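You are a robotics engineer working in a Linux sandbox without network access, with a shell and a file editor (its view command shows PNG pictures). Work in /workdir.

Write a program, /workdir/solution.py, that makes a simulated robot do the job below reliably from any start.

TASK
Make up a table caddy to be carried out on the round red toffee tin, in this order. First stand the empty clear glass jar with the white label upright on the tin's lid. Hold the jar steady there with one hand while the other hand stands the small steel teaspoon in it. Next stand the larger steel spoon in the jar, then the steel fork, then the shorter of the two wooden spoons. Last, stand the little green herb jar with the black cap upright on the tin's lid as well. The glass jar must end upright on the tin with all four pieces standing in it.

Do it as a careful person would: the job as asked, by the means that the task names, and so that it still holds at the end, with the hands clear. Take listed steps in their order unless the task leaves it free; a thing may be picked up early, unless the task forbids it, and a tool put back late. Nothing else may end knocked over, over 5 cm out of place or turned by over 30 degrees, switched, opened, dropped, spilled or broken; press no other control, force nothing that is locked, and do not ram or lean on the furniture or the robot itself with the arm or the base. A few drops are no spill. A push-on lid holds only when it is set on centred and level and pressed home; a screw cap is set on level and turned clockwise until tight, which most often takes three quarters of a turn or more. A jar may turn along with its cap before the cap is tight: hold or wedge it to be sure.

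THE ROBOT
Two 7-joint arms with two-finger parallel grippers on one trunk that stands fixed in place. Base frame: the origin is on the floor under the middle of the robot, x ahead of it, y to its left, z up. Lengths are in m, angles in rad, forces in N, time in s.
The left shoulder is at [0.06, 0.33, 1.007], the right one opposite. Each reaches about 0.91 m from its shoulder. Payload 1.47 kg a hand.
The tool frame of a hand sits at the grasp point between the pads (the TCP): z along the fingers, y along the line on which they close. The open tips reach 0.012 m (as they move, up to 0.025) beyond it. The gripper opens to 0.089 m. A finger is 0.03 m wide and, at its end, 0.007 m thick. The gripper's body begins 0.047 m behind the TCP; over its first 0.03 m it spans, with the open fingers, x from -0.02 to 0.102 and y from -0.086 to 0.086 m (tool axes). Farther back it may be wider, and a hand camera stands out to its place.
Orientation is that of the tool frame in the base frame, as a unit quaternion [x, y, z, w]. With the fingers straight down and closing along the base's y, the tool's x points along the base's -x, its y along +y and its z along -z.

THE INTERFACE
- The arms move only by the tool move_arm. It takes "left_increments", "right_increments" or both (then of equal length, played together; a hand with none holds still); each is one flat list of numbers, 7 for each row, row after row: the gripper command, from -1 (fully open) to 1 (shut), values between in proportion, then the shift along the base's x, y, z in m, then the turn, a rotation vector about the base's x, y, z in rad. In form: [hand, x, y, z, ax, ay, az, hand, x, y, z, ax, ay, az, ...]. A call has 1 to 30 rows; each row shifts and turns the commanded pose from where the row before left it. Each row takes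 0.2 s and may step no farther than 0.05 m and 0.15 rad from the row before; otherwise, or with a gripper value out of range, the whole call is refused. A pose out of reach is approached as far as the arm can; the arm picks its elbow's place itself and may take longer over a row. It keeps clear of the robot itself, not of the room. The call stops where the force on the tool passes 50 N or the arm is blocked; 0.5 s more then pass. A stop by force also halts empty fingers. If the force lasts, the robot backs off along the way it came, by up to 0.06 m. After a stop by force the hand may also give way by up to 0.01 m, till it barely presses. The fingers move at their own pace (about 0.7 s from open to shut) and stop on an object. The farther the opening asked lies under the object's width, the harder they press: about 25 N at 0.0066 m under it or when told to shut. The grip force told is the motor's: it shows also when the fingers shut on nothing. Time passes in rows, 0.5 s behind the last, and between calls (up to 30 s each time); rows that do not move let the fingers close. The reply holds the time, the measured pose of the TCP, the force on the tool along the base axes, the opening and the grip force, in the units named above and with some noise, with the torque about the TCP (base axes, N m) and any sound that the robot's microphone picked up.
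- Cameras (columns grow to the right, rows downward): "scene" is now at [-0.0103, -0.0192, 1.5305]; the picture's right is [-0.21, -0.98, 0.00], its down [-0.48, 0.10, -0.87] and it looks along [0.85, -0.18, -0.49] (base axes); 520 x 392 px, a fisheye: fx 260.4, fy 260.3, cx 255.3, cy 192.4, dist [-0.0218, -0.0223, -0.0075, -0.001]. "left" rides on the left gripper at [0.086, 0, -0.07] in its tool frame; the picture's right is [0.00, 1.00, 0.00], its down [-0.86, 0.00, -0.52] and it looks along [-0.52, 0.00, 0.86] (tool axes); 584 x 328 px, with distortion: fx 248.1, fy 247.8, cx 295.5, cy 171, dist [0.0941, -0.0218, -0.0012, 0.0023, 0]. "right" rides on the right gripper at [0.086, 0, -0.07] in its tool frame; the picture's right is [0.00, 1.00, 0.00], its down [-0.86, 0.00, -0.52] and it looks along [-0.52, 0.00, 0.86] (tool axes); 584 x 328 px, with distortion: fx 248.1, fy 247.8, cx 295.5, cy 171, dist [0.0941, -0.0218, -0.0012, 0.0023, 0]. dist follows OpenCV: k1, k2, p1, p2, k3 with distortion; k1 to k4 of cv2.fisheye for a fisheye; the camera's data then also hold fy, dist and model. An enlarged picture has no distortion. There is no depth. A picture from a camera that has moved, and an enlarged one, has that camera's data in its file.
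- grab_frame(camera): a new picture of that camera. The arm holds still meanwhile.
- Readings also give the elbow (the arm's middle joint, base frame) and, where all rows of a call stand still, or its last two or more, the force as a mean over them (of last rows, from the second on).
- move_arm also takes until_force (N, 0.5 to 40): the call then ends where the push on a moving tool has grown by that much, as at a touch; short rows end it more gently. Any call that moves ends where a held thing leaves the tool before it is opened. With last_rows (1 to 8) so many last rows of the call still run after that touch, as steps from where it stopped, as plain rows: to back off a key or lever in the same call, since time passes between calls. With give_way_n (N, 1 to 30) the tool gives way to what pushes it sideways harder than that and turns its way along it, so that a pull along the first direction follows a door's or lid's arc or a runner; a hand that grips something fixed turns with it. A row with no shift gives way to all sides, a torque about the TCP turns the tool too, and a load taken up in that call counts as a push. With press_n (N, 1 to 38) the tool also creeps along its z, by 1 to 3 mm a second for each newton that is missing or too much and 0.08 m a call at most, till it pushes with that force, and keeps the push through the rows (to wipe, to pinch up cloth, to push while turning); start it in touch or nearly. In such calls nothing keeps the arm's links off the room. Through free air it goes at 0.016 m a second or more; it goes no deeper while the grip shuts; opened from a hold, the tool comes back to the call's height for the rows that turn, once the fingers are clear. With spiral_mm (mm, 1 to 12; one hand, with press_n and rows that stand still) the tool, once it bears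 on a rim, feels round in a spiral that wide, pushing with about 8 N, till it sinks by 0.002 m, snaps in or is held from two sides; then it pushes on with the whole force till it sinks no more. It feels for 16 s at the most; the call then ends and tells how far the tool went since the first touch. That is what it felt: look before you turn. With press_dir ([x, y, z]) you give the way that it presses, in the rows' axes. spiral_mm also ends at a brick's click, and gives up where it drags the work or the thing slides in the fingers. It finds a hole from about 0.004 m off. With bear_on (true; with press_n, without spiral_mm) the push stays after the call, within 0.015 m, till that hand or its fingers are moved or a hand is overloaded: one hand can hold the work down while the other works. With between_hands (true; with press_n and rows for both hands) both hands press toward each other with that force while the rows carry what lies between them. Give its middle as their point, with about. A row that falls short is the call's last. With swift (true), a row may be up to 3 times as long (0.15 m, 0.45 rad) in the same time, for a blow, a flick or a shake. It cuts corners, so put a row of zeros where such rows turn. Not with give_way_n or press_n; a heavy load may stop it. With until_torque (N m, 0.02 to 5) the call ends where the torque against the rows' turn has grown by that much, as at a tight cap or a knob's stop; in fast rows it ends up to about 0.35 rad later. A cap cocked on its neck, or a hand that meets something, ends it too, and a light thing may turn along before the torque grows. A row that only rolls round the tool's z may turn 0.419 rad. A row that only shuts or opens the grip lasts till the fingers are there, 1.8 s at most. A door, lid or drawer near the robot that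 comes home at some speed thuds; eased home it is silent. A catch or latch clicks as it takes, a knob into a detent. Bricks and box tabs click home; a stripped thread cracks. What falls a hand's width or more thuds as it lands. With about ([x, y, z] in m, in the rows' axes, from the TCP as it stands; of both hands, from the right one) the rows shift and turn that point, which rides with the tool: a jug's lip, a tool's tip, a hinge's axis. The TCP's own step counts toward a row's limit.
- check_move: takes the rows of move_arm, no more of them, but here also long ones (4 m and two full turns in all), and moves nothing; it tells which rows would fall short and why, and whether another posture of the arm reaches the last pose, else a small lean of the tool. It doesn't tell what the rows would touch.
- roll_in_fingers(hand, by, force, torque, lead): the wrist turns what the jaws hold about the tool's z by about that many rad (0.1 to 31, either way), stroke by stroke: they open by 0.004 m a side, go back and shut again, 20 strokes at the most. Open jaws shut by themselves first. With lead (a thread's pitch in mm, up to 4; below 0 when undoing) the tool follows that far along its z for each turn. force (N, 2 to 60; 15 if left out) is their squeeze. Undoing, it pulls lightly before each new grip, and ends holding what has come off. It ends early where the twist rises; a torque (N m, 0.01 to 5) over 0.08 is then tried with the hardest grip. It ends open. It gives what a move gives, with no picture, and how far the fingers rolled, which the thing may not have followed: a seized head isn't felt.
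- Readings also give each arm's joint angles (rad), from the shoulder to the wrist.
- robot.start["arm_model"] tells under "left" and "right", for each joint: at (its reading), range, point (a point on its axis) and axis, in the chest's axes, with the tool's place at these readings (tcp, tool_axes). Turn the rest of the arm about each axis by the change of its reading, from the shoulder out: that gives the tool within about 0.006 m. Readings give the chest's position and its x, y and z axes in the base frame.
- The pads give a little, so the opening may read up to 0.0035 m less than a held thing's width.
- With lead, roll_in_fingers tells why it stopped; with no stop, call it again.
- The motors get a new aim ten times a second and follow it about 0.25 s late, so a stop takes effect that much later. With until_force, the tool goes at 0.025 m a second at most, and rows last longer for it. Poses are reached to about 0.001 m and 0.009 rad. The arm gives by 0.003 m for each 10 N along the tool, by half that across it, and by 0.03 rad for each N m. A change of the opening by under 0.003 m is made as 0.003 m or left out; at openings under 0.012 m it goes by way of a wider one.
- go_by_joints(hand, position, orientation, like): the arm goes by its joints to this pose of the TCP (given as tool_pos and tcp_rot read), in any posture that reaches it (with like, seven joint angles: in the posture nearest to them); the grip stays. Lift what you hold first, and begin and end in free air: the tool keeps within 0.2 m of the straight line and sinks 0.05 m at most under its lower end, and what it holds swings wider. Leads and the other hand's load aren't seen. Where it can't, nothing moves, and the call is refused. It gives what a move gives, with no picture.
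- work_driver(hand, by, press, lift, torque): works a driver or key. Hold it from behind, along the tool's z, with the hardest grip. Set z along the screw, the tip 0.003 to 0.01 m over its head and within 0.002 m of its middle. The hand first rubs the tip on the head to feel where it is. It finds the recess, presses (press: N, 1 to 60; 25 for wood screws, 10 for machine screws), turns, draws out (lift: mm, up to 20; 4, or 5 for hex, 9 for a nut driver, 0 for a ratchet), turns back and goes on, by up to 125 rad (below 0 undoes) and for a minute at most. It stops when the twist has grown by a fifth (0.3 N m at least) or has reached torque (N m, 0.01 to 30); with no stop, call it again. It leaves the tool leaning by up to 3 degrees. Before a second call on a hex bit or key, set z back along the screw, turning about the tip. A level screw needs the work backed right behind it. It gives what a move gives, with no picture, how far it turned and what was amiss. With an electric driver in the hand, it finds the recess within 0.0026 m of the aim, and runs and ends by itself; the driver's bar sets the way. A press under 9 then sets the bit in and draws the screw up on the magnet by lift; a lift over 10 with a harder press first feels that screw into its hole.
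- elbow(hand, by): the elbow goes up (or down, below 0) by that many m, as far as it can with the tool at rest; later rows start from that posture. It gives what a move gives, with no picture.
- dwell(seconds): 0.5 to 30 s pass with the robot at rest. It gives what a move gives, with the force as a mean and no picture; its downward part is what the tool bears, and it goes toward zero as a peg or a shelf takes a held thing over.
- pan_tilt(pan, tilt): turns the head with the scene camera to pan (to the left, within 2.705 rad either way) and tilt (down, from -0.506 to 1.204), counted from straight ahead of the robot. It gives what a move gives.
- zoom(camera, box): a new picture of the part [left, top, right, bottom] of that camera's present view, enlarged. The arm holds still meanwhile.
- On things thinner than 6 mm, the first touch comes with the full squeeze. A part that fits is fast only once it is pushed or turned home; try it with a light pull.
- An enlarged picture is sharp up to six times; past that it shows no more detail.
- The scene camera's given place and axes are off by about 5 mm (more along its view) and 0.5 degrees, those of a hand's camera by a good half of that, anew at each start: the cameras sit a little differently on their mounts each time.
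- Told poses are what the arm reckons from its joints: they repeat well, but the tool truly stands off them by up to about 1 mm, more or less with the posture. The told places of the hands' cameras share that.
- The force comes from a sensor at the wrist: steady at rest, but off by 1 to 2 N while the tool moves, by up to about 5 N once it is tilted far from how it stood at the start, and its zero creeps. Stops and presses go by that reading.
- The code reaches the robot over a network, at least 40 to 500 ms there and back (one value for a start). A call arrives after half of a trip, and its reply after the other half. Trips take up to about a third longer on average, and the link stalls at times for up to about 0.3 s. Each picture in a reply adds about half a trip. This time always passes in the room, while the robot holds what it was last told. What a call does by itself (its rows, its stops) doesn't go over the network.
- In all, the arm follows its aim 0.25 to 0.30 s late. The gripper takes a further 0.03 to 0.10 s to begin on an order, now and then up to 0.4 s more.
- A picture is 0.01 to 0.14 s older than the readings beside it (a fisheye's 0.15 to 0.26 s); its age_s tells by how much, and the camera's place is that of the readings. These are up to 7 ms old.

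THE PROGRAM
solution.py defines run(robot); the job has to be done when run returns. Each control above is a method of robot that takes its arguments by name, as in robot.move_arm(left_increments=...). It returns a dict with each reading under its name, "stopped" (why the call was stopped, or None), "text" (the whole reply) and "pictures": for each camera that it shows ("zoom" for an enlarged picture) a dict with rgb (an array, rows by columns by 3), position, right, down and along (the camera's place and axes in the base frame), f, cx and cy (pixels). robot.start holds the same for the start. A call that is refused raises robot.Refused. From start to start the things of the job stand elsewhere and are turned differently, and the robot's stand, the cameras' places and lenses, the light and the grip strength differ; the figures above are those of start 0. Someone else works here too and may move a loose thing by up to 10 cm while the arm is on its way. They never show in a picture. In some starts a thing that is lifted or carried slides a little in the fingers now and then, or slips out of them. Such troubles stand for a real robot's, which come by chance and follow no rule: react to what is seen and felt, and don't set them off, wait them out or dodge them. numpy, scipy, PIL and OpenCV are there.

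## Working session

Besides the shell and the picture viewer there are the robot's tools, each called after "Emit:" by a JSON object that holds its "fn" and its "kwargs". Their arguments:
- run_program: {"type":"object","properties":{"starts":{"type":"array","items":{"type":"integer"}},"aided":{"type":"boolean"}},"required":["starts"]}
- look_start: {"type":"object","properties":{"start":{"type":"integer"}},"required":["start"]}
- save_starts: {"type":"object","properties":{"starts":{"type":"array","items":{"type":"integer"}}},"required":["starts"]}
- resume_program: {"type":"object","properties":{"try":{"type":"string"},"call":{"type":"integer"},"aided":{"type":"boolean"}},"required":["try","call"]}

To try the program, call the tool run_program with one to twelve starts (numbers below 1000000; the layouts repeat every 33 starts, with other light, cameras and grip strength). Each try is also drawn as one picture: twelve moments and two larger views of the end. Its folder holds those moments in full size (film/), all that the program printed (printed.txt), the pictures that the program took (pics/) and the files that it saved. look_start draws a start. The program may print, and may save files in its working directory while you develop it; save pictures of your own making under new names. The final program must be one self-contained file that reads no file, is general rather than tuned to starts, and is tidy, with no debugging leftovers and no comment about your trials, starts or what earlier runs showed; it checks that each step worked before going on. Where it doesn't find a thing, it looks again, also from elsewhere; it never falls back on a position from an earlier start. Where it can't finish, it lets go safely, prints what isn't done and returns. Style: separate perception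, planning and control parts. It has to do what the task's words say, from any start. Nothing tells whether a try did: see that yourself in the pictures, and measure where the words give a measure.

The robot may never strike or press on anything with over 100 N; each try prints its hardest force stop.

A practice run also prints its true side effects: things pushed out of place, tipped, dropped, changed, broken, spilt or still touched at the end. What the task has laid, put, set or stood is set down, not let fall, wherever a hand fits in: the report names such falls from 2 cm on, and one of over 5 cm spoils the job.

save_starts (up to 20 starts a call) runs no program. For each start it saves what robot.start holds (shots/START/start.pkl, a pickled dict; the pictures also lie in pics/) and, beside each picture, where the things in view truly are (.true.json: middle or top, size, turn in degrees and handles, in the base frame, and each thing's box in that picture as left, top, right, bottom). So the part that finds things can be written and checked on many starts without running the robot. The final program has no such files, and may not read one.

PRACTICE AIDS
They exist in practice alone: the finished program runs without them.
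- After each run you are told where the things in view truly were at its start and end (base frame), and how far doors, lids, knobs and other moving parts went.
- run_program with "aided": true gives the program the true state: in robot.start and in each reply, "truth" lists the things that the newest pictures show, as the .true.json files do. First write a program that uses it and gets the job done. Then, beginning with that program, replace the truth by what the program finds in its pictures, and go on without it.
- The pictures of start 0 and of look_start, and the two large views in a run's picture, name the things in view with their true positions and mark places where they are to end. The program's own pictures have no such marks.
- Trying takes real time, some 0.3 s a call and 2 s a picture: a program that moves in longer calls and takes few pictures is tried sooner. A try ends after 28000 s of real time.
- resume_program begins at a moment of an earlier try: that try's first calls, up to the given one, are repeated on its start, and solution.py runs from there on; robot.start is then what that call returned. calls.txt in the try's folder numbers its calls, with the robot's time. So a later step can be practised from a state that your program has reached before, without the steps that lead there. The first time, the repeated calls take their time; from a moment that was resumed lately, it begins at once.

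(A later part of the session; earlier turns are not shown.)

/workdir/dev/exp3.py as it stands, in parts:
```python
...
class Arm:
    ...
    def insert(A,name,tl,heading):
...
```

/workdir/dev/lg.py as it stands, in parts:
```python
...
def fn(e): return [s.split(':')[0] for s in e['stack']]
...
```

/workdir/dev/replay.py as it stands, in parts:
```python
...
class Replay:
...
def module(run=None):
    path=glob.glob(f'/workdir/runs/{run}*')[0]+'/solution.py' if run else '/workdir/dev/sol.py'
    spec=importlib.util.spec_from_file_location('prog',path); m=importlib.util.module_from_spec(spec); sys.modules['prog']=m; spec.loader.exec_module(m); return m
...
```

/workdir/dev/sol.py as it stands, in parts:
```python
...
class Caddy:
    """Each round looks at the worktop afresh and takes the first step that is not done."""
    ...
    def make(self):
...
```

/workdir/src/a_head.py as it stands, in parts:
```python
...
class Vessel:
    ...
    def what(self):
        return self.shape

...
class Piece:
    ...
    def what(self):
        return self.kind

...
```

```bash
cd /workdir; cat src/c_plan.py
```

```text
# ======================================================================================
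# Planning
# ======================================================================================

FULL_OPENING = 0.089
PINCH_OPENING = 0.030
ROW_STEP, ROW_TURN = 0.035, 0.125
LOOK_DOWN = 0.545         # the lean at which a hand's camera looks straight down
CAMERA = np.array([0.086, 0.0, -0.07])
STAND_LEAN = deg(76)      # a pinched piece then hangs 14 degrees off the vertical
PALM = -0.046             # the hand's body begins here, along the tool's z
TRAVEL = WORKTOP + 0.205  # at this height the hand passes over all that stands on the worktop
CARRY_GAP = 0.04          # a jar is carried this far over what it crosses, as it may slide in the fingers
SAFE_GAP = 0.012          # more room than this round the hand counts for nothing


def finger_reach(opening):
    """How far the finger tips stand beyond the TCP."""
    return float(np.interp(opening, [0.0, 0.035, 0.06, FULL_OPENING], [0.025, 0.025, 0.0215, 0.012]))


@lru_cache(maxsize=None)
def hand_points(opening):
    """Points on the outside of the hand and wrist, in the tool frame."""
    half, tip = opening / 2, finger_reach(opening)
    joint = np.array([half + 0.018, tip - 0.041])
    knuckle = np.array([np.interp(opening, [0.0, 0.023, FULL_OPENING], [0.056, 0.066, 0.088]),
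                        np.interp(opening, [0.0, 0.023, FULL_OPENING], [-0.040, -0.045, -0.068])])
    points = []
    for side in (-1, 1):
        for x in (-0.015, 0.0, 0.015):
            points += [(x, side * (half + out), tip - back)
                       for out, back in ((0.0, 0.0), (0.007, 0.0), (0.012, 0.014), (0.012, 0.028), (0.018, 0.041))]
        for x, share in product((-0.007, 0.007), (0.25, 0.5, 0.75, 1.0)):
            y, z = joint + share * (knuckle - joint)
            points.append((x, side * y, z))
        for z, depth in ((-0.047, 0.020), (-0.07, 0.025), (-0.095, 0.030), (-0.13, 0.037)):
            points += [(side * depth, y, z) for y in np.linspace(-0.052, 0.052, 5)]
        points += [(x, side * 0.015, z) for x, z in ((0.068, -0.064), (0.094, -0.048), (0.108, -0.072), (0.083, -0.090),
                                                     (0.06, -0.12), (-0.052, -0.09), (-0.052, -0.13))]
    for z, angle in product((-0.16, -0.2, -0.25, -0.29), np.arange(8) * np.pi / 4):
        points.append((0.046 * np.cos(angle), 0.046 * np.sin(angle), z))
    return np.array(points)


def steps_along(route, step=ROW_STEP, turn=ROW_TURN):
    """The poses, one for each row, that lead from the route's first pose through the others."""
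    poses = []
    for a, b in zip(route, route[1:]):
        rows = max(np.linalg.norm(b.point - a.point) / step, np.hypot(b.azimuth - a.azimuth, b.lean - a.lean) / turn)
        count = int(np.ceil(rows))
        poses += [Pose(a.point + t * (b.point - a.point), a.azimuth + t * (b.azimuth - a.azimuth),
                       a.lean + t * (b.lean - a.lean)) for t in np.arange(1, count + 1) / max(count, 1)]
    return poses or route[-1:]


def route_room(route, opening, posts, load=()):
    """The least room that the hand and its load (points of the tool frame) have along a route."""
    local = np.vstack([hand_points(opening), np.reshape(load, (-1, 3))])
    return room_round([pose.to_base(local) for pose in [route[0]] + steps_along(route, 0.02)], posts)


class Chain:
    """The arm's joints. The robot follows rows by the least joint motion, and so does this."""

    def __init__(self, start, side):
        model = start["arm_model"][side]
        origin, frame = np.array(start["chest position"]), np.array(start["chest axes"]).T
        self.zero, self.limits = np.array(model["at"]), np.array(model["range"])
        self.pivots = np.array(model["point"]) @ frame.T + origin
        self.axes = np.array(model["axis"]) @ frame.T
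        self.axes /= np.linalg.norm(self.axes, axis=1, keepdims=True)
        self.tcp = frame @ model["tcp"] + origin
        self.tool = Rotation.from_matrix(frame @ np.array(model["tool_axes"]).T).as_matrix()

    def forward(self, joints):
        """The TCP, the tool's axes and the Jacobian."""
        turned, shift, pivots, axes = np.eye(3), np.zeros(3), [], []
        turns = Rotation.from_rotvec(self.axes * (joints - self.zero)[:, None]).as_matrix()
        for pivot, axis, turn in zip(self.pivots, self.axes, turns):
            pivots.append(turned @ pivot + shift)
            axes.append(turned @ axis)
            shift = shift + turned @ (pivot - turn @ pivot)
            turned = turned @ turn
        tcp, axes = turned @ self.tcp + shift, np.array(axes)
        return tcp, turned @ self.tool, np.vstack([np.cross(axes, tcp - np.array(pivots)).T, axes.T])

    def solve(self, joints, pose, rounds=12):
        """The nearest joint angles that reach the pose, or None."""
        joints, wanted = np.array(joints, float), pose.axes
        for _ in range(rounds):
            tcp, axes, jacobian = self.forward(joints)
            error = np.r_[pose.point - tcp, turn_between(axes, wanted)]
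            if np.linalg.norm(error) < 5e-4:
                return joints
            for _ in range(2):
                change = jacobian.T @ np.linalg.solve(jacobian @ jacobian.T + 1e-5 * np.eye(6), error)
                at_stop = np.where(change > 0, joints >= self.limits[:, 1], joints <= self.limits[:, 0])
                if not at_stop.any():
                    break
                jacobian = jacobian * ~at_stop
            joints = np.clip(joints + change * min(1.0, 0.4 / np.abs(change).max()), *self.limits.T)
        return None

    def follow(self, joints, route):
        """The joint angles at the route's end, or None if it leads out of reach, folds the elbow
        to its stop or spins a joint."""
        for pose in steps_along(route):
            before, joints = joints, self.solve(joints, pose)
            if (joints is None or joints[3] > self.limits[3, 1] - 0.06
                    or (np.abs(joints - before) > [1.0, 1.0, 1.0, 0.45, 0.45, 0.45, 0.45]).any()):
                return None
        return joints


@dataclass(frozen=True, eq=False)
class Plan:
    """The way to a grip (high over it, hovering, the grip itself) and the way on with the load."""
    reach: list
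    carry: list
    merit: float = 0.0
    pinch: "Pinch" = None


def first_followable(arm, plans):
    """The best of the plans that the arm can follow from where it is."""
    for plan in sorted(plans, key=lambda plan: -plan.merit):
        if arm.chain.follow(arm.joints, [arm.pose] + plan.reach + plan.carry) is not None:
            return plan
    return None


def windings(azimuth):
    azimuth = nearest_angle(azimuth, 0.0)
    return [a for a in (azimuth, azimuth - 2 * np.pi, azimuth + 2 * np.pi) if abs(a) < deg(197)]


def camera_over(point, height, azimuth=0.0):
    """The pose from which the hand's camera looks straight down on a point."""
    return Pose(np.zeros(3), azimuth, LOOK_DOWN).placing(CAMERA, point + height * UP)


def plan_look(arm, spot, height, posts):
    """The way to where the hand's camera looks down on a spot from that height, or higher if need be."""
    plans, azimuth = [], nearest_angle(0.0, arm.pose.azimuth)
    for rise in np.arange(0.0, 0.13, 0.02):
        pose = camera_over(at_height(spot, height + rise), 0.0, azimuth)
        for way in ([pose], [arm.pose.at(max(pose.point[2], arm.pose.point[2])), pose]):
            room = route_room([arm.pose, *way], FULL_OPENING, posts)
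            if room > 0.004:
                plans.append(Plan(way, [], min(room, 0.02) - 0.1 * rise - 0.001 * len(way)))
    return first_followable(arm, plans)


def contents_posts(glass, kinds):
    """The room that pieces may take up above the jar's mouth, whichever way they lean."""
    longest = max((kind.length for kind in kinds), default=0.0)
    return [post(glass.on_axis(0.88 * along - 0.02), 0.47 * along - 0.022, 0.025)
            for along in np.arange(longest, 0.14, -0.025)]


def glass_seat(tin):
    """The glass jar stands a little to the left and back, which leaves room for the herb jar."""
    return at_height(tin.spot + 0.028 * heading(deg(65)), LID)


def herb_seat(tin, glass, sign):
    """Across the lid from the glass jar, on the side of the arm that brings it if there is room."""
    seats = [at_height(tin.spot + out * heading(angle), LID) for out in (0.057, 0.066) for angle in deg(np.arange(0, 360, 5))]
    return max(seats, key=lambda seat: min(apart(seat, glass.spot), 0.08) - 0.5 * apart(seat, tin.spot)
               + 0.02 * (seat - tin.spot) @ heading(sign * deg(115)))


def roomiest_way(start, end, opening, posts, load):
    """A way between two poses, straight or round one corner, and the room that it has."""
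    line = end.point - start.point
    aside = np.cross(UP, line) / max(np.linalg.norm(line), 1e-6)
    best = [start, end], min(route_room([start, end], opening, posts, load), SAFE_GAP)
    for swerve, share in product((-0.04, 0.04, -0.08, 0.08), (0.3, 0.6)):
        if best[1] < SAFE_GAP:
            way = [start, replace(start, point=start.point + share * line + swerve * aside), end]
            room = min(route_room(way, opening, posts, load), SAFE_GAP)
            best = (way, room) if room > best[1] + 0.002 else best
    return best


def jar_opening(shape):
    return min(2 * shape.radius + 0.028, FULL_OPENING)


def jar_grips(jar):
    """Grips across the jar's body, with the way down to each. An upright jar is taken from the
    side, as low as the palm allows. A fallen one is taken from above, the camera toward its top."""
    shape, grips = jar.shape, []
    if jar.fallen:
        for azimuth, lean, share in product(windings(jar.yaw), deg([-20, -10, 0, 10]), (0.45, 0.55, 0.65, 0.72)):
            depth = max(shape.radius, finger_reach(2 * shape.radius) + 0.008)
            grips.append(Pose(at_height(jar.on_axis(share * shape.height), jar.spot[2] + depth + 0.006), azimuth, lean))
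    else:
        step = np.pi / 2 if shape.power > 2 else np.pi / 9
        azimuths = [a for a in nearest_angle(jar.yaw, 0.0, step) + step * np.arange(-6, 7) if abs(a) < deg(125)]
        for azimuth, lean in product(azimuths, deg([72, 62, 50, 36])):
            options = [Pose(jar.on_axis(height) - 0.007 * heading(azimuth), azimuth, lean)
                       for height in np.arange(0.47, 0.85, 0.03) * shape.height]
            grips += [grip for grip in options if grip.to_tool(jar.hull())[:, 2].min() > PALM][:1]
    top = jar.hull()[:, 2].max()
    return [[grip.at(max(top + 0.03, LID + 0.03)), grip] for grip in grips]


def over_seat(grip, jar, seat, azimuth):
    """The pose in which the gripped jar hangs upright, a little over the seat."""
    bearing = Pose(np.zeros(3), azimuth, grip.lean + (np.pi / 2 if jar.fallen else 0.0))
    return bearing.placing(grip.to_tool(jar.foot), seat + CARRY_GAP * UP)


def plan_jar(arm, jar, seat, bearings, posts, tried):
    """Grip a jar and carry it to over its seat, where the hand is to have one of the bearings.
    Grips like those that were tried count for less."""
    shape, opening, rated = jar.shape, jar_opening(jar.shape), []
    for reach in jar_grips(jar):
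        grip = reach[-1]
        room = route_room(reach, opening, posts)
        # What stands at the back of the worktop is not known, so the hand should hardly reach past the jar there.
        overhang = grip.to_base(hand_points(opening))[:, 0].max() - max(jar.hull()[:, 0].max(), seat[0] + 0.12)
        security = 0.0 if jar.fallen else 0.25 * (jar.spot[2] + 0.47 * shape.height - grip.point[2])
        poise = -0.02 * max(grip.lean + deg(10), 0.0) if jar.fallen else 0.004 * grip.lean
        swing = min(abs(grip.azimuth - bearing) for bearing in bearings)
        repeats = sum(abs(grip.azimuth - other.azimuth) < 0.1 for other in tried)
        if room > -0.002:
            rated.append((min(3 * room - 0.012, room, SAFE_GAP) - 0.3 * max(overhang, 0.0)
                          + security + poise - 0.003 * swing - 0.002 * repeats, reach))
    for _, (hover, grip) in sorted(rated, key=lambda entry: -entry[0]):
        plans, load = [], grip.to_tool(jar.hull())
        lifted = grip.moved((max(seat[2] - jar.spot[2], 0.0) + CARRY_GAP + 0.02 * jar.fallen) * UP)
        for bearing in bearings:
            over = over_seat(grip, jar, seat, bearing)
            near = over.moved(-0.03 * heading(bearing))
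            way, room = roomiest_way(lifted, near, 2 * shape.radius, posts, load)
            if room > 0.002:
                plans.append(Plan([hover.at(max(hover.point[2], TRAVEL)), hover, grip], [*way, over],
                                  room - 0.004 * abs(bearing - grip.azimuth)))
        plan = first_followable(arm, plans)
        if plan:
            return plan
    return None


def plan_steadying(arm, glass):
    """Come in level from the arm's own side and take the jar low, so that its mouth stays free."""
    plans = []
    azimuth = nearest_angle(glass.yaw, -arm.sign * deg(75), np.pi / 2)
    for lean in deg([85, 80]):
        grip = Pose(glass.spot + 0.047 * UP - 0.006 * heading(azimuth), azimuth, lean)
        back = grip.moved(-0.07 * heading(azimuth))
        plans.append(Plan([back.moved(0.08 * UP - 0.06 * heading(azimuth)), back, grip], [], lean))
    return first_followable(arm, plans)


@dataclass(frozen=True)
class Pinch:
    """How the finger tips meet a lying piece: where along it, how far the hand leans (which lifts
    its camera over a neighbour) and how far it is turned off the piece's line."""
    along: float
    lean: float = 0.0
    turn: float = 0.0

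    def pose(self, piece, near=None):
        """The hand's pose with the finger tips on the surface, wound like the azimuth given."""
        azimuth = piece.yaw + np.pi + self.turn
        bearing = Pose(np.zeros(3), azimuth if near is None else nearest_angle(azimuth, near), self.lean)
        tip = np.array([0.0, 0.0, finger_reach(0.0)])
        return bearing.placing(tip, at_height(piece.spine(self.along), piece.spot[2] + 0.015 * abs(np.sin(self.lean))))

    def reach(self, piece, near=None):
        grip = self.pose(piece, near)
        return [grip.at(max(grip.point[2] + 0.085, LID + 0.035)), grip]

    def held_spine(self, piece):
        """The piece's middle line in the tool frame, foot first."""
        return self.pose(piece).to_tool(piece.spine(np.linspace(0.0, piece.kind.length, 9)))


def hanging(spine, azimuth, foot):
    """The pose in which a piece (its spine given in the tool frame) hangs with its foot there."""
    upward = spine[-1] - spine[0]
    lean = np.clip(STAND_LEAN + np.arctan2(upward[2] - 0.01, upward[0]), deg(-15), deg(81))
    return Pose(np.zeros(3), azimuth, lean).placing(spine[0], foot)


def carrying_ways(grip, glass, azimuth, spine):
    """Ways from a pinch to where the piece hangs over the jar, each with a cost. While the hand
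    turns, the piece stays low and well in from the worktop's edge."""
    over = hanging(spine, azimuth, glass.on_axis(GLASS.height + 0.042))
    side = -np.sign(azimuth)
    place = glass.spot + [0.01, side * np.clip(side * (grip.point[1] - glass.spot[1]), 0.21, 0.3), 0.0]
    for height, share in product((0.09, 0.13, 0.18), (0.85, 0.5, 1.0)):
        lifted = grip.moved(height * UP)
        turning = [Pose(at_height(place, lifted.point[2]), grip.azimuth + part * (azimuth - grip.azimuth), grip.lean)
                   for part in (0.2, share)]
        yield 0.03 * height + 0.002 * abs(share - 0.85), [lifted, *turning, over.moved(-0.07 * heading(azimuth)), over]


def entry_poses(glass, azimuth, spine, aside=0.0):
    """The way down into the jar. The foot goes down on the hand's side, so that the piece comes
    to lean away from the hand, clear of the next one."""
    axis = glass.spot + aside * heading(azimuth + np.pi / 2)
    return [hanging(spine, azimuth, axis - back * heading(azimuth) + height * UP)
            for back, height in ((0.004, GLASS.height + 0.022), (0.013, 0.06), (0.019, 0.0), (0.019, -0.025))]


def plan_piece(arm, piece, glass, posts, least_room, tried):
    """Pinch the handle from above, the camera on the side away from the foot, and turn the hand
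    nearly level, so that the piece hangs foot down over the jar. Pinches that were tried come last."""
    pinches = []
    for (rank, along), lean in product(enumerate(piece.kind.grips), (0.0, 0.15, 0.3)):
        pinch = Pinch(along, lean)
        room = route_room(pinch.reach(piece), PINCH_OPENING, posts)
        if room >= least_room:
            pinches.append((min(room, SAFE_GAP) - 0.003 * rank - 0.02 * lean - 0.002 * tried.count(pinch), pinch))
    for _, pinch in sorted(pinches, key=lambda entry: -entry[0]):
        plans, spine, load = [], pinch.held_spine(piece), pinch.pose(piece).to_tool(piece.hull())
        for azimuth, swing in product(windings(pinch.pose(piece).azimuth), deg([62, 72])):
            hover, grip = pinch.reach(piece, azimuth)
            high = grip.at(max(TRAVEL, hover.point[2]))
            coming = route_room([arm.pose, high], PINCH_OPENING, posts)
            for cost, carry in carrying_ways(grip, glass, -arm.sign * swing, spine):
                rooms = [coming, *(route_room(leg, 0.01, posts, load) for leg in (carry[:3], carry[2:4]))]
                merit = np.minimum(rooms, SAFE_GAP).sum() - cost - 0.01 * swing - 0.0005 * abs(azimuth - carry[-1].azimuth)
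                plans.append(Plan([high, hover, grip], carry, merit, pinch))
        plan = first_followable(arm, plans)
        if plan:
            return plan
    return None


def useful_shifts(piece, posts, is_free):
    """Shifts of a piece over open worktop after which there is room to pinch it, best first. It may
    brush other pieces on the way, but nothing that stands."""
    kind, shifts = piece.kind, []
    spine = piece.spine(np.linspace(0.0, kind.length, 12))
    spine_now_free = spine[is_free(spine)]
    standing = [entry for entry in posts if entry[4] > piece.spot[2] + 0.03]
    least = min(0.012, room_round(spine, standing) - 0.002)
    hands = [Pinch(along, lean).pose(piece).to_base(hand_points(PINCH_OPENING))
             for along, lean in product(kind.grips[:2], (0.0, 0.15))]
    for distance, direction in product(np.arange(0.02, 0.17, 0.015), np.arange(24) * np.pi / 12):
        shift = distance * heading(piece.yaw + direction)
        steps = np.linspace(0.0, 1.0, 9)[1:, None, None] * shift
        if is_free(np.reshape(spine_now_free + steps, (-1, 3))).all() and room_round(spine + steps, standing) > least:
            room = max(room_round(hand + shift, posts) for hand in hands)
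            brushing = np.mean(clearances(spine + steps, posts) < 0.004)
            if room > 0.007:
                shifts.append((min(room, 0.025) - (0.12 + 2 * brushing) * distance - 0.004 * abs(np.sin(direction)), shift))
    return sorted(shifts, key=lambda entry: -entry[0])


def plan_slide(arm, piece, posts, is_free):
    """Where there is no room for a pinch: press a finger tip on the piece and slide it into the open."""
    shifts = useful_shifts(piece, posts, is_free)
    for some, lean in product((shifts[:4], shifts[4:40:6]), (0.0, -0.25, 0.3)):
        plans = []
        for (merit, shift), share, turn in product(some, (0.45, 0.55, 0.35, 0.68), np.arange(8) * np.pi / 4):
            touch = Pinch(share * piece.kind.length, lean, turn)
            for azimuth in windings(touch.pose(piece).azimuth):
                hover, press = touch.reach(piece, azimuth)
                press = press.moved(0.008 * UP)
                reach = [hover.at(max(TRAVEL, hover.point[2])), hover, press]
                carry = [press.moved(shift), hover.moved(shift)]
                room = route_room(reach + carry, 0.0, posts)
                if room > 0.002:
                    plans.append(Plan(reach, carry, merit + min(room, SAFE_GAP) - 0.02 * abs(share - 0.45)
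                                      - 0.001 * abs(azimuth) - 0.003 * abs(np.sin(2 * turn)), touch))
        plan = first_followable(arm, plans)
        if plan:
            return plan
    return None


def plan_return(arm):
    """The way from free air to the rest pose: outward first, and round the wrist's dead centre."""
    pose, rest = arm.pose, arm.rest
    out = replace(pose, point=rest.point + [0.07, -arm.sign * 0.08, 0.03])
    halfway = replace(pose, point=(pose.point + out.point) / 2)
    ways = [[halfway, rest], [halfway, replace(out, lean=rest.lean), rest]]
    return next((way for way in ways if arm.chain.follow(arm.joints, [pose, *way]) is not None), [out])
```

```bash
cd /workdir; cat src/d_control.py; cat dev/build.sh dev/lg.py dev/replay.py dev/data.py dev/common.py dev/ed.py
```

```text
# ======================================================================================
# Control
# ======================================================================================

EMPTY_GAP = 0.0015        # fingers that read less than this hold nothing


class Outcome(Enum):
    DONE = "arrived"
    TOUCHED = "met something"
    LOST = "lost its load"
    FAILED = "was stopped or fell short"


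class Setback(Exception):
    """A step went wrong in a way that a fresh look and another go may mend."""


class NoWay(Setback):
    """No route was found."""


class Link:
    """The robot's controls, and its newest readings."""

    def __init__(self, robot):
        self.robot, self.readings = robot, dict(robot.start)

    def call(self, control, **arguments):
        try:
            reply = getattr(self.robot, control)(**arguments)
        except self.robot.Refused as refusal:
            raise Setback(f"{control} was refused: {refusal}") from refusal
        self.readings.update(reply)
        return reply


class Arm:
    REST_JOINTS = np.array([0.0, -0.8, 0.0, 2.2, 0.0, 1.4, 0.0])

    def __init__(self, link, side):
        self.link, self.side = link, side
        self.sign = 1 if side == "left" else -1
        self.chain = Chain(link.readings, side)
        self.rest = Pose(np.array([0.33, self.sign * 0.42, WORKTOP + 0.24]), 0.0, 0.3)
        self.rest_joints = self.chain.solve(self.REST_JOINTS, self.rest, rounds=40)
        self.opening = FULL_OPENING
        self.trail = []           # the poses passed since it took its load; empty without a load
        self.way_out = None       # the shift that gets it out of a tight place
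        self.clear_height = 0.0   # how high it then has to rise to be clear of a jar
        self.pose = self.rest
        self.take_measured_pose()
        self.find_winding()

    def reading(self, name):
        return np.array(self.link.readings[f"{self.side}_{name}"], float)

    @property
    def joints(self):
        return self.reading("joint angles")

    @property
    def gap(self):
        return float(self.reading("finger_gap"))

    @property
    def measured_axes(self):
        return Rotation.from_quat(self.reading("tcp_rot")).as_matrix()

    @property
    def is_parked(self):
        return self.miss(self.rest) < 0.012 and np.abs(self.joints - self.rest_joints).max() < 0.45

    def take_measured_pose(self):
        _, across, fingers = self.measured_axes.T
        azimuth = nearest_angle(np.arctan2(across[0], -across[1]), self.pose.azimuth)
        self.pose = Pose(self.reading("tool_pos"), azimuth, np.arctan2(fingers @ heading(azimuth), -fingers[2]))

    def find_winding(self):
        """Count the azimuth so that turning back to zero unwinds the wrist."""
        def strain(pose):
            joints = self.chain.follow(self.joints, [pose, self.rest])
            return np.inf if joints is None else np.abs(joints - self.rest_joints).max()

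        turned = [replace(self.pose, azimuth=self.pose.azimuth + turns * 2 * np.pi) for turns in (0, -1, 1)]
        self.pose = min(turned, key=strain)

    def send(self, rows, **options):
        grip = float(np.clip(1 - 2 * self.opening / FULL_OPENING, -1, 1))
        numbers = [float(number) for row in rows for number in (grip, *row)]
        return self.link.call("move_arm", **{f"{self.side}_increments": numbers}, **options)["stopped"]

    def set_opening(self, opening):
        if opening != self.opening:
            self.opening, self.trail = opening, []
            self.send([np.zeros(6)])

    def move(self, *route, step=ROW_STEP, **options):
        """Go through the poses; the options are those of move_arm."""
        poses = steps_along([self.pose, *route], step)
        if np.linalg.norm(turn_between(self.measured_axes, self.pose.axes)) > 0.02:
            poses.insert(0, self.pose)
        for first in range(0, len(poses), 30):
            outcome = self.run_rows(poses[first:first + 30], options)
            if outcome is not Outcome.DONE:
                return outcome
        return Outcome.DONE

    def rows_through(self, poses):
        point, axes, rows = self.reading("tool_pos"), self.measured_axes, []
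        for pose in poses:
            turn = turn_between(axes, pose.axes)
            turn *= min(1.0, 0.148 / max(np.linalg.norm(turn), 1e-9))
            rows.append(np.r_[pose.point - point, turn])
            point, axes = pose.point, Rotation.from_rotvec(turn).as_matrix() @ axes
        return rows

    def run_rows(self, poses, options):
        stopped = self.send(self.rows_through(poses), **options) or ""
        nearest = int(np.argmin([self.miss(pose) for pose in poses]))
        self.pose, outcome = poses[nearest], Outcome.DONE
        if stopped:
            outcome = Outcome.TOUCHED if "as much as was asked" in stopped else Outcome.FAILED
        elif np.linalg.norm(self.reading("tool_pos") - poses[-1].point) > 0.006 or self.miss(poses[-1]) > 0.012:
            outcome = Outcome.FAILED
        else:
            self.pose = poses[-1]
        if outcome is not Outcome.DONE:
            self.take_measured_pose()
        if self.trail and ("left the tool" in stopped or self.gap < EMPTY_GAP):
            self.trail, outcome = [], Outcome.LOST
        elif self.trail:
            self.trail += [*poses[:nearest], self.pose]
        return outcome

    def miss(self, pose):
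        """How far the hand is from a pose; a turn counts as at a hand's breadth from the TCP."""
        return float(np.linalg.norm(pose.point - self.reading("tool_pos"))
                     + 0.1 * np.linalg.norm(self.measured_axes - pose.axes))

    def go(self, *route, **options):
        """A move that has to arrive."""
        outcome = self.move(*route, **options)
        if outcome is not Outcome.DONE:
            raise Setback(f"the {self.side} hand {outcome.value}")

    def creep(self, *route):
        """A slow move among things that has to arrive without a touch."""
        self.go(*route, step=0.02, until_force=5.0)

    def feel(self, *route, force=3.0):
        """A slow move that ends at the first touch; tells whether there was one."""
        outcome = self.move(*route, step=0.02, until_force=force)
        if outcome in (Outcome.LOST, Outcome.FAILED):
            raise Setback(f"the {self.side} hand {outcome.value}")
        return outcome is Outcome.TOUCHED

    def take(self, least, most, what):
        """Shut the fingers on a thing of a known width."""
        opening = self.opening
        self.set_opening(0.0)
        if not least <= self.gap <= most:
            self.set_opening(opening)
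            raise Setback(f"the fingers did not close on the {what}")
        self.trail = [self.pose]

    def let_go(self):
        self.set_opening(min(self.gap + 0.018, FULL_OPENING))

    def put_back(self):
        """Take the load back the way it came and set it down by touch."""
        start, way = self.trail[0], self.trail[:0:-1]
        if any(pose.point[2] > start.point[2] + 0.003 for pose in way):
            self.way_out = None
            self.move(*(pose.at(max(pose.point[2], start.point[2] + CARRY_GAP)) for pose in way), step=0.02)
        if self.trail and len(way):
            self.move(self.pose.at(min(self.pose.point[2], start.point[2]) - 0.01), step=0.02, until_force=5.0)
        self.let_go()

    def park(self):
        """Put down any load, rise clear of the things and take up the rest posture."""
        if self.trail:
            self.put_back()
        if self.way_out is not None:
            self.move(self.pose.moved(self.way_out), step=0.012)
            self.way_out = None
        if self.miss(self.rest) > 0.012:
            height, self.clear_height = max(TRAVEL, self.clear_height), 0.0
            if self.pose.point[2] < height - 0.005:
                self.move(self.pose.at(height), step=0.02)
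            self.move(*plan_return(self))
        if not self.is_parked:
            self.link.call("go_by_joints", hand=self.side, position=self.rest.point.tolist(),
                           orientation=Rotation.from_matrix(self.rest.axes).as_quat().tolist(),
                           like=self.rest_joints.tolist())
            self.pose = self.rest
            self.take_measured_pose()
#!/bin/bash
cd /workdir
see=$(ls src/b_*.py)
case $1 in
 aid) cat src/a_head.py $see dev/aid.py src/c_plan.py src/d_control.py src/e_job.py dev/logger.py > solution.py;;
 exp) cat src/a_head.py $see dev/aid.py src/c_plan.py src/d_control.py src/e_job.py $2 dev/logger.py > solution.py;;
 real) cat src/a_head.py $see src/c_plan.py src/d_control.py src/e_job.py $2 dev/logger.py > solution.py;;
 log) cat src/a_head.py $see src/c_plan.py src/d_control.py src/e_job.py dev/logger.py > solution.py;;
 final) cat src/a_head.py $see src/c_plan.py src/d_control.py src/e_job.py > solution.py;;
esac
python3 -m py_compile solution.py && cp solution.py dev/sol.py
import sys,json,glob,numpy as np
from scipy.spatial.transform import Rotation as R
def log(run): return [json.loads(l) for l in open(glob.glob(f'/workdir/runs/{run}*')[0]+'/log.jsonl')]
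def pose(d,h):
    M=R.from_quat(d[h+'_tcp_rot']).as_matrix(); az=np.arctan2(M[0,1],-M[1,1]); l=np.arctan2(M[:2,2]@[np.cos(az),np.sin(az)],-M[2,2])
    return '%s(%.3f %.3f %.3f|%4.0f %2.0f) g%.1f F%s'%(h[0].upper(),*d[h+'_tool_pos'],np.degrees(az),np.degrees(l),d[h+'_finger_gap']*1e3,np.round(d[h+'_force']).astype(int).tolist())
def shots(run):
    """calls with pictures: (log entry, picture path, last readings)"""
    d=glob.glob(f'/workdir/runs/{run}*')[0]; P=[f[:-4] for f in sorted(glob.glob(d+'/pics/*.png'),key=lambda f:int(f.split('/')[-1].split('_')[0])) if not f.split('/')[-1].startswith('000_')]
    out=[]; last={}; L=log(run)
    for e in L:
        if 'left_tool_pos' in e: last=e
        if e['n'] and e['pics']: out.append((e,last))
    P=P[len(P)-len(out):]
    return [(e,p,l) for (e,l),p in zip(out,P)]
def fn(e): return [s.split(':')[0] for s in e['stack']]
if __name__=='__main__':
    L=log(sys.argv[1]); a,b=int(sys.argv[2]),int(sys.argv[3]); names=sys.argv[4:]
    for d in L[a:b]:
        st=[s for s in d['stack'] if s.split(':')[0] not in('f','call','send','run_rows','move','attempt','make','run','<module>','_run')][:3]
        s='%d %s %s'%(d['n'],d['call'][:6],'<'.join(x.split(':')[0][:9] if i<len(st)-1 else x for i,x in enumerate(st[:2])))
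        if 'left_tool_pos' in d and d['call']!='pan_tilt':
            hs=[h for h in('left','right') if h+'_increments' in d['args'] or d['args'].get('hand')==h]
            s+=' t%.0f '%d['clock']+' '.join(pose(d,h) for h in hs)+(' STOP '+d['stopped'][:28] if d.get('stopped') else '')+(' '+str(d['heard'])[:30] if d['heard'] else '')
        for t in d.get('truth',[]):
            if t['name'] in names and 'centre' in t and d['pics']: s+=' [%s %s %.0f]'%(t['name'][:5],np.round(t['centre'],3).tolist(),t['yaw'])
        print(s)
"""replay a logged run through a program: python3 replay.py RUN [own|cur] -> import and use"""
import sys,glob,importlib.util,json,pickle,numpy as np
from common import *
from lg import log,shots,fn
class End(Exception): pass
class Replay:
    class Refused(Exception): pass
    def __init__(s,run,stop=None,hook=None):
        s.L=log(run); s.P={e['n']:p for e,p,l in shots(run)}; s.n=0; s.stop=stop; s.hook=hook
        s.start=dict(s.L[0]); k=int(run.split('start')[1])
        if 'arm_model' not in s.start: s.start['arm_model']=start(k if k<36 else k%33)['arm_model']
    def __getattr__(s,name):
        def f(**k):
            s.n+=1
            if s.n>=len(s.L) or (s.stop and s.n>s.stop): raise End()
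            e=dict(s.L[s.n])
            if e['call']!=name: raise End(f'diverged at {s.n}: {name} vs {e["call"]}')
            e['pictures']={e['pics'][0]:load(s.P[s.n])} if e['pics'] else {}
            if s.hook: s.hook(s.n)
            return e
        return f
def module(run=None):
    path=glob.glob(f'/workdir/runs/{run}*')[0]+'/solution.py' if run else '/workdir/dev/sol.py'
    spec=importlib.util.spec_from_file_location('prog',path); m=importlib.util.module_from_spec(spec); sys.modules['prog']=m; spec.loader.exec_module(m); return m
def tx(t): return 'None' if t is None else '%s(%.3f %.3f %.2f|%.0f%s)'%(t.what.name,*t.spot,np.degrees(t.yaw)%360,' F' if t.fallen and hasattr(t,'shape') else '')
def play(run,stop=None,own=True,verbose=True,m=None):
    m=m or module(run if own else None); r=Replay(run,stop); C=m.Caddy(r)
    if verbose:
        s0=m.search
        def search(*a,**k):
            f=s0(*a,**k); print('   n',r.n,'search',tx(f.thing),'%.1f'%f.rating); return f
        m.search=search
    try: C.make()
    except End as e: print('end',r.n,e)
    return m,C,r
if __name__=='__main__':
    play(sys.argv[1],int(sys.argv[2]) if len(sys.argv)>2 else None)
"""all logged pictures as pinhole pictures with the truth known at that time"""
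import sys,glob,pickle,os
from common import *
from lg import *
def pinhole(p):
    if p.get('dist') is None or p.get('model')=='fisheye': return p
    K=np.array([[p['f'],0,p['cx']],[0,p['fy'],p['cy']],[0,0,1]]); K2=np.array([[255.9,0,296.8],[0,255.9,169.8],[0,0,1]])
    m=cv2.initUndistortRectifyMap(K,np.array(p['dist'],float),None,K2,(584,327),cv2.CV_32FC2)[0]
    return dict(p,rgb=cv2.remap(p['rgb'],m,None,cv2.INTER_CUBIC,borderMode=cv2.BORDER_REPLICATE),f=255.9,fy=255.9,cx=296.8,cy=169.8,dist=None)
def records(run):
    out=[]; T={}; byn={e['n']:(p,l) for e,p,l in shots(run)}
    for e in log(run):
        seen=set()
        for t in e.get('truth',[]):
            if 'centre' in t: T[t['name']]=t; seen.add(t['name'])
            elif 'top' in t: T[t['name']+' top']=t
        if e['n'] in byn:
            p,l=byn[e['n']]; out.append(dict(run=run,n=e['n'],cam=e['args']['camera'],box=e['args'].get('box'),path=p,fn=fn(e),T=dict(T),seen=seen,last={k:v for k,v in l.items() if k!='truth'}))
    return out
def pic(r): return pinhole(load(r['path']))
def runs(*pre): return [d.split('/')[-1] for p in pre for d in sorted(glob.glob(f'/workdir/runs/{p}*'))]
def allrec(*pre): return [r for run in runs(*pre) for r in records(run)]
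import sol
from sol import *
NAMES={TIN:'tin of toffees',GLASS:'glass jar',HERB:'spice jar',SALT:'salt canister',**{k:k.name for k in KINDS}}
def true(r,w):
    t=r['T'].get(NAMES[w])
    if not t and w is SALT and 'salt lid' not in r['T']: t=dict(centre=np.array(truth(int(r['run'].split('start')[1])%33)['short wooden spoon']['centre'])+[0.288,-0.262,0],foot_top_z=[0.91],yaw=0)
    if not t and w is SALT and 'salt lid' in r['T']: t=dict(r['T']['salt lid'],foot_top_z=[0.91])
    if not t: return None
    z=t['foot_top_z'][0]; spot=at_height(t['centre'],WORKTOP if z<0.96 else LID); yaw=deg(t['yaw'])
    if z>0.92 and not (abs(z-LID)<0.002 and isinstance(w,Shape)): return None
    if isinstance(w,Kind): return Piece(w,spot,yaw+(np.pi/2 if w.wooden else 0))
    if t.get('tilt',0)>60: return Vessel(w,spot,azimuth_of(np.array(t['centre'])-r['T']['glass jar top']['top']) if w is GLASS else yaw,True)
    return Vessel(w,spot,yaw)
def crop(v,things,half=0.07,size=300,centre=None):
    c=centre if centre is not None else things[0].spot+(things[0].shape.height/2*UP if isinstance(things[0],Vessel) else 0)
    uv=v.project(c); h=half*v.focal/v.to_camera(c)[2]; k=size/2/h
    im=cv2.warpAffine(v.rgb,np.float32([[k,0,size/2-k*uv[0]],[0,k,size/2-k*uv[1]]]),(size,size),flags=cv2.INTER_CUBIC)
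    im=np.clip(im.astype(float)*120/max(np.percentile(im,70),20),0,255).astype(np.uint8)
    for t,col in zip(things,((0,255,255),(255,0,255),(255,255,0))):
        for nm,pt in parts_of(v,t,60).items():
            if nm in ('outline','rim','handle edge','head edge'):
                for p in v.project(pt[:,0]): cv2.circle(im,tuple(int(x) for x in np.round(((p-uv)*k+size/2)*16)),14,col,-1,cv2.LINE_AA,4)
    return im
def tool(r):
    l=r['last']; s=r['cam']; return np.array(l[s+'_tool_pos']),Rotation.from_quat(l[s+'_tcp_rot']).as_matrix(),l[s+'_finger_gap']
def views(run):
    """calibrated views of a run (cached)"""
    f=f'/tmp/views/{run}.pkl'; os.makedirs('/tmp/views',exist_ok=True)
    if not os.path.exists(f):
        V=views0(run); head=None
        for r,v in V:
            if r['cam']=='scene' and head is None:
                t=true(r,TIN); g=best_of(sightings([v],t,[t.spot])).thing; a,b=[(x.spot+0.078*UP-v.place)/np.linalg.norm(x.spot+0.078*UP-v.place) for x in (g,t)]
                head=Rotation.from_rotvec(np.cross(a,b)).as_matrix()
            if r['cam']=='scene': v.axes=v.axes@head.T
            elif not r['box']: v.visible[:,:4]=v.visible[:,-6:]=v.visible[:3]=v.visible[-3:]=0
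        pickle.dump([(r,v.place,v.axes,v.visible.astype(bool)) for r,v in V],open(f,'wb'))
    out=[]
    for r,p,A,vis in pickle.load(open(f,'rb')):
        v=View(pic(r)); v.place,v.axes,v.visible=p,A,vis.astype(np.float32); out.append((r,v))
        if r['cam']=='scene': v.box=r['box']; v.earlier=next(w for q,w in out if q['cam']=='scene' and q['box']==r['box'])
    return out
def views0(run):
    C={'left':HandCamera(),'right':HandCamera()}; out=[]; R=records(run)
    for r in R:
        if r['cam']=='scene':
            if r['box']: out.append((r,View(pic(r))))
        elif r['box'] and r['box'][0]>0:
            v=View(pic(r)); c=C[r['cam']]; v.place=v.place+tool(r)[1]@c.OFFSETS[c.evidence.argmax()]; out.append((r,v))
        else:
            c=C[r['cam']]; out.append((r,c.view(pic(r),*tool(r)))); r['off']=c.OFFSETS[c.evidence.argmax()]; r['ev']=c.evidence.max()
    return out
import json,pickle,glob,numpy as np
def truth(s):
    d={}
    for c in ('scene','right','left'):
        for t in json.load(open(f'/workdir/shots/{s}/pics/000_{c}.true.json'))['things']:
            if 'centre' in t: d[t['name']]=t
    return d
def start(s): return pickle.load(open(f'/workdir/shots/{s}/start.pkl','rb'))
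import cv2
from base import View
def load(path):
    p=json.load(open(path+'.json')); p['rgb']=cv2.imread(path+'.png')[:,:,::-1].copy(); return p
def ortho(v,c,half,z,res,hy=None):
    hy=hy or half
    xs=np.arange(half,-half,-res); ys=np.arange(hy,-hy,-res)
    X,Y=np.meshgrid(xs+c[0],ys+c[1],indexing='ij')
    uv=v.project(np.stack([X,Y,np.full_like(X,z)],-1)).astype(np.float32)
    return cv2.remap(v.rgb,uv[...,0],uv[...,1],cv2.INTER_LINEAR)
def show(name,*ims,fx=1):
    h=max(i.shape[0] for i in ims)
    ims=[np.dstack([i]*3) if i.ndim==2 else i for i in ims]
    im=np.hstack([np.pad(i,((0,h-i.shape[0]),(0,2),(0,0))) for i in ims])
    if fx!=1: im=cv2.resize(im,None,fx=fx,fy=fx,interpolation=cv2.INTER_CUBIC if fx>1 else cv2.INTER_AREA)
    cv2.imwrite(name,im[:,:,::-1])
def sheet(name,ims,cols,fx=1):
    h=max(i.shape[0] for i in ims); w=max(i.shape[1] for i in ims)
    ims=[np.dstack([i]*3) if i.ndim==2 else i for i in ims]
    ims=[np.pad(i,((0,h-i.shape[0]+2),(0,w-i.shape[1]+2),(0,0))) for i in ims]
    while len(ims)%cols: ims.append(np.zeros_like(ims[0]))
    im=np.vstack([np.hstack(ims[k:k+cols]) for k in range(0,len(ims),cols)])
    if fx!=1: im=cv2.resize(im,None,fx=fx,fy=fx,interpolation=cv2.INTER_CUBIC if fx>1 else cv2.INTER_AREA)
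    cv2.imwrite(name,im[:,:,::-1])
def pics(run):
    d=glob.glob(f'/workdir/runs/{run}*')[0]
    return [f[:-4] for f in sorted(glob.glob(d+'/pics/*.png'))]
def sub(path,old,new):
    path='/workdir/src/'+path; s=open(path).read(); assert s.count(old)==1,(path,old,s.count(old)); open(path,'w').write(s.replace(old,new))
def between(path,a,b,new):
    path='/workdir/src/'+path; s=open(path).read(); i=s.index(a); j=s.index(b,i) if b else len(s); open(path,'w').write(s[:i]+new+s[j:])
```

```bash
cd /workdir/dev; cat > /tmp/t1.py <<'E'
import sys; sys.path.insert(0,'/workdir/dev')
from replay import *
m=module('016_start11'); r=Replay('016_start11',90); C=m.Caddy(r)
n0=C.note
def note(t):
    if t is not None and t.what in (m.GLASS,m.TIN):
        T={x['name']:x for e in r.L[:r.n+1] for x in e.get('truth',[]) if 'centre' in x}
        nm='glass jar' if t.what is m.GLASS else 'tin of toffees'
        print(r.n,fn(r.L[r.n])[2:5],'%s %.4f %.4f %.0f'%(t.what.name,*t.spot[:2],np.degrees(t.yaw)%90),'truth',np.round(T[nm]['centre'][:2],4),'%.0f'%(T[nm]['yaw']%90), 'off',{k:np.round(c.OFFSETS[c.evidence.argmax()]*1e3,1).tolist() for k,c in C.sight.cameras.items()})
    n0(t)
C.note=note
try: C.make()
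except End as e: print('end',e)
E
python3 /tmp/t1.py
```

```text
6 ['close_up', 'scan', 'survey'] toffee tin 0.5084 -0.1050 0 truth [ 0.507 -0.106] 1 off {'left': [0.0, 0.0, 0.0], 'right': [0.0, 0.0, 0.0]}
11 ['close_up', 'check_tin', 'align_head'] toffee tin 0.5030 -0.1066 0 truth [ 0.507 -0.106] 1 off {'left': [0.0, 0.0, 0.0], 'right': [0.0, 0.0, 0.0]}
13 ['close_up', 'scan', 'survey'] toffee tin 0.5030 -0.1066 0 truth [ 0.507 -0.106] 1 off {'left': [0.0, 0.0, 0.0], 'right': [0.0, 0.0, 0.0]}
21 ['hand_view', 'look_with', 'look_from'] glass jar 0.6894 -0.2356 26 truth [ 0.694 -0.234] 29 off {'left': [0.0, 0.0, 0.0], 'right': [0.0, 0.0, 0.0]}
24 ['hand_view', 'close_look', 'look_closely'] glass jar 0.6898 -0.2352 29 truth [ 0.694 -0.234] 29 off {'left': [0.0, 0.0, 0.0], 'right': [0.0, 0.0, 0.0]}
39 ['close_up', 'scan', 'survey'] toffee tin 0.5030 -0.1066 0 truth [ 0.507 -0.106] 1 off {'left': [0.0, 0.0, 0.0], 'right': [0.0, 0.0, 0.0]}
40 ['close_up', 'look_at_lid', 'survey'] glass jar 0.5148 -0.0812 12 truth [ 0.519 -0.079] 13 off {'left': [0.0, 0.0, 0.0], 'right': [0.0, 0.0, 0.0]}
54 ['close_up', 'scan', 'survey'] toffee tin 0.5030 -0.1066 0 truth [ 0.507 -0.106] 1 off {'left': [0.0, 0.0, 0.0], 'right': [0.0, 0.0, 0.0]}
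55 ['close_up', 'look_at_lid', 'survey'] glass jar 0.5148 -0.0812 12 truth [ 0.519 -0.079] 13 off {'left': [0.0, 0.0, 0.0], 'right': [0.0, 0.0, 0.0]}
61 ['hand_view', 'close_look', 'look_closely'] glass jar 0.5228 -0.0742 10 truth [ 0.519 -0.079] 13 off {'left': [0.0, 0.0, 0.0], 'right': [0.0, 0.0, 0.0]}
Setback: the glass jar has moved.
68 ['close_up', 'scan', 'survey'] toffee tin 0.5030 -0.1066 0 truth [ 0.507 -0.106] 1 off {'left': [0.0, 0.0, 0.0], 'right': [0.0, 0.0, 0.0]}
69 ['close_up', 'look_at_lid', 'survey'] glass jar 0.5150 -0.0796 7 truth [ 0.519 -0.079] 13 off {'left': [0.0, 0.0, 0.0], 'right': [0.0, 0.0, 0.0]}
74 ['hand_view', 'close_look', 'look_closely'] glass jar 0.5234 -0.0742 7 truth [ 0.519 -0.079] 13 off {'left': [0.0, 0.0, 0.0], 'right': [0.0, 0.0, 0.0]}
Setback: the glass jar has moved.
81 ['close_up', 'scan', 'survey'] toffee tin 0.5030 -0.1066 0 truth [ 0.507 -0.106] 1 off {'left': [0.0, 0.0, 0.0], 'right': [0.0, 0.0, 0.0]}
82 ['close_up', 'look_at_lid', 'survey'] glass jar 0.5146 -0.0792 7 truth [ 0.519 -0.079] 13 off {'left': [0.0, 0.0, 0.0], 'right': [0.0, 0.0, 0.0]}
87 ['hand_view', 'close_look', 'look_closely'] glass jar 0.5232 -0.0742 10 truth [ 0.519 -0.079] 13 off {'left': [0.0, 0.0, 0.0], 'right': [0.0, 0.0, 0.0]}
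Setback: the glass jar has moved.
end 
```

```bash
cd /workdir/dev; cat ../runs/016_start72/printed.txt | head -20; python3 lg.py 016_start72 66 140 teaspoon | cut -c1-190
```

```text
Setback: the right hand lost its load.
Setback: the teaspoon is not where it was seen.
Setback: the teaspoon is not where it was seen.
Setback: the teaspoon is not where it was seen.
Not in place: teaspoon, spoon, fork, short wooden spoon, herb jar.
66 move_a go<creep t186 L(0.491 -0.048 1.035| -69 85) g88.7 F[0, 0, 0]
67 move_a set_openi<take t188 L(0.491 -0.048 1.035| -69 85) g83.1 F[0, 0, 0]
68 move_a set_openi<hover_ove t190 R(0.329 -0.419 1.150|   0 17) g29.6 F[0, 0, -1]
69 move_a go<hover_ove t196 R(0.544 -0.248 1.116|-179 -0) g29.6 F[0, 0, 0]
70 move_a go<creep t200 R(0.542 -0.248 1.023|-180  0) g29.6 F[0, 0, 0]
71 zoom zoom<hand_view [teasp [0.588, -0.247, 0.917] 2]
72 move_a feel<pick_up_p t206 R(0.538 -0.246 0.935|-179  0) g29.6 F[0, 0, 1] STOP stopped in row 6 (right hand
73 move_a set_openi<take t208 R(0.538 -0.246 0.935|-179  0) g9.2 F[0, 0, 0]
74 move_a go<pick_up_p t210 R(0.538 -0.246 1.024|-179  0) g9.2 F[0, 0, -1]
75 move_a go<stand_pie t216 R(0.472 -0.119 1.239|  64 69) g0.0 F[0, 0, 0] STOP stopped in row 26 (right han ['heard: thud']
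76 move_a park<clear_han t220 R(0.330 -0.420 1.151|  -0 17) g0.0 F[0, 0, 0]
77 move_a set_openi<let_go t221 L(0.491 -0.049 1.035| -69 85) g88.7 F[0, 0, 0]
78 move_a park<clear_han t224 L(0.459 0.035 1.034| -69 85) g88.7 F[0, 0, 0]
79 move_a park<clear_han t226 L(0.460 0.036 1.116| -69 85) g88.7 F[0, 0, 0]
80 move_a park<clear_han t231 L(0.330 0.420 1.150|  -0 17) g88.7 F[0, 0, 0]
81 zoom zoom<close_up [teasp [0.496, -0.122, 0.995] 166]
82 zoom zoom<close_up [teasp [0.496, -0.122, 0.995] 166]
83 zoom zoom<close_up [teasp [0.496, -0.122, 0.995] 166]
84 move_a set_openi<go_over t236 R(0.331 -0.420 1.151|  -0 17) g88.7 F[0, 0, 0]
85 move_a go<go_over t239 R(0.547 -0.245 1.165|   0 31) g88.7 F[0, 0, 0]
86 zoom zoom<hand_view [teasp [0.496, -0.122, 0.995] 166]
87 move_a go<go_over t246 R(0.457 -0.120 1.166|  -0 31) g88.7 F[0, 0, 0]
88 zoom zoom<hand_view [teasp [0.496, -0.122, 0.995] 166]
89 move_a park<stand_pie t255 R(0.331 -0.419 1.149|   0 17) g88.7 F[0, 0, 0]
90 move_a set_openi<hover_ove t258 R(0.331 -0.420 1.149|   0 17) g29.6 F[0, 0, 0]
91 move_a go<hover_ove t261 R(0.528 -0.130 1.115| -60  0) g29.6 F[0, 0, 0]
92 move_a go<creep t263 R(0.528 -0.131 1.097| -60  0) g29.6 F[0, 0, 0]
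93 zoom zoom<hand_view [teasp [0.496, -0.122, 0.995] 166]
94 move_a set_openi<slide_int t265 R(0.528 -0.131 1.098| -60  0) g0.0 F[0, 0, 0]
95 move_a feel<slide_int t270 R(0.519 -0.131 1.021| -60  0) g0.0 F[0, 0, 0] STOP stopped in row 6 (right hand
96 move_a slide_int<stand_pie t272 R(0.555 -0.165 1.020| -60  0) g0.0 F[-1, 0, 3]
97 move_a park<clear_han t274 R(0.555 -0.167 1.113| -60  0) g0.0 F[0, 0, 0]
98 move_a park<clear_han t278 R(0.330 -0.420 1.150|   0 17) g0.0 F[0, 0, 0]
99 zoom zoom<close_up [teasp [0.505, -0.133, 0.995] 165]
100 zoom zoom<close_up [teasp [0.505, -0.133, 0.995] 165]
101 zoom zoom<close_up [teasp [0.505, -0.133, 0.995] 165]
102 move_a set_openi<go_over t282 R(0.330 -0.420 1.150|  -0 17) g88.7 F[0, 0, 0]
103 move_a go<go_over t286 R(0.485 -0.077 1.198|  -0 31) g88.7 F[0, 0, 0]
104 zoom zoom<hand_view [teasp [0.505, -0.133, 0.995] 165]
105 move_a go<stand_jar t289 R(0.514 -0.084 1.132|  27 72) g88.7 F[0, 0, 0]
106 move_a go<stand_jar t290 R(0.515 -0.084 1.132|  27 72) g88.7 F[0, 0, 0]
107 zoom zoom<hand_view [teasp [0.505, -0.133, 0.995] 165]
108 move_a go<creep t295 R(0.514 -0.083 1.045|  27 72) g88.7 F[0, 0, 0]
109 move_a set_openi<take t297 R(0.514 -0.083 1.046|  27 72) g83.6 F[0, 0, 0]
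110 move_a go<stand_jar t299 R(0.513 -0.084 1.085|  27 72) g83.6 F[0, 0, -2]
111 move_a go<stand_jar t301 R(0.489 -0.058 1.084|  24 72) g83.6 F[0, 0, -2]
112 zoom zoom<close_up [teasp [0.505, -0.133, 0.995] 165]
113 zoom zoom<hand_view [teasp [0.505, -0.133, 0.995] 165]
114 move_a feel<stand_jar t305 R(0.487 -0.057 1.046|  24 72) g83.6 F[0, 0, 0] STOP stopped in row 3 (right hand
115 move_a set_openi<let_go t307 R(0.487 -0.057 1.046|  24 72) g88.7 F[0, 0, 0]
116 move_a park<clear_han t309 R(0.487 -0.057 1.147|  24 72) g88.7 F[0, 0, 0]
117 move_a park<clear_han t313 R(0.329 -0.420 1.150|  -0 17) g88.7 F[-1, 0, 0]
118 zoom zoom<close_up [teasp [0.505, -0.133, 0.995] 165]
119 zoom zoom<close_up [teasp [0.505, -0.133, 0.995] 165]
120 zoom zoom<close_up [teasp [0.505, -0.133, 0.995] 165]
121 move_a go<go_over t318 R(0.494 -0.158 1.166|   0 31) g88.7 F[-1, 0, 0]
122 zoom zoom<hand_view [teasp [0.505, -0.133, 0.995] 165]
123 move_a park<stand_pie t327 R(0.330 -0.420 1.150|   0 17) g88.7 F[0, 0, 0]
124 move_a set_openi<hover_ove t330 R(0.330 -0.420 1.150|  -0 17) g29.6 F[0, 0, 0]
125 move_a go<hover_ove t332 R(0.514 -0.137 1.115| -60  0) g29.6 F[0, 0, 0]
126 move_a go<creep t334 R(0.513 -0.138 1.098| -60 -0) g29.6 F[0, 0, 0]
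127 zoom zoom<hand_view [teasp [0.505, -0.133, 0.995] 165]
128 move_a set_openi<slide_int t336 R(0.513 -0.138 1.098| -60 -0) g0.0 F[0, 0, 0]
129 move_a feel<slide_int t341 R(0.513 -0.138 1.023| -60 -0) g0.0 F[0, 0, 1] STOP stopped in row 6 (right hand
130 move_a slide_int<stand_pie t343 R(0.556 -0.163 1.014| -60 -0) g0.0 F[-1, 0, 0]
131 move_a park<clear_han t346 R(0.555 -0.162 1.116| -60 -0) g0.0 F[0, 0, 0]
132 move_a park<clear_han t349 R(0.330 -0.419 1.150|   0 17) g0.0 F[0, 0, 0]
133 zoom zoom<close_up [teasp [0.527, -0.15, 0.99] 161]
134 zoom zoom<close_up [teasp [0.527, -0.15, 0.99] 161]
135 zoom zoom<close_up [teasp [0.527, -0.15, 0.99] 161]
136 move_a set_openi<go_over t354 R(0.330 -0.420 1.150|   0 17) g88.7 F[0, 0, 0]
137 move_a go<go_over t357 R(0.511 -0.160 1.166|  -0 31) g88.7 F[0, 0, 0]
138 zoom zoom<hand_view [teasp [0.527, -0.15, 0.99] 161]
139 move_a go<go_over t365 R(0.399 -0.281 1.165|  -0 31) g88.7 F[0, 0, 0]
```

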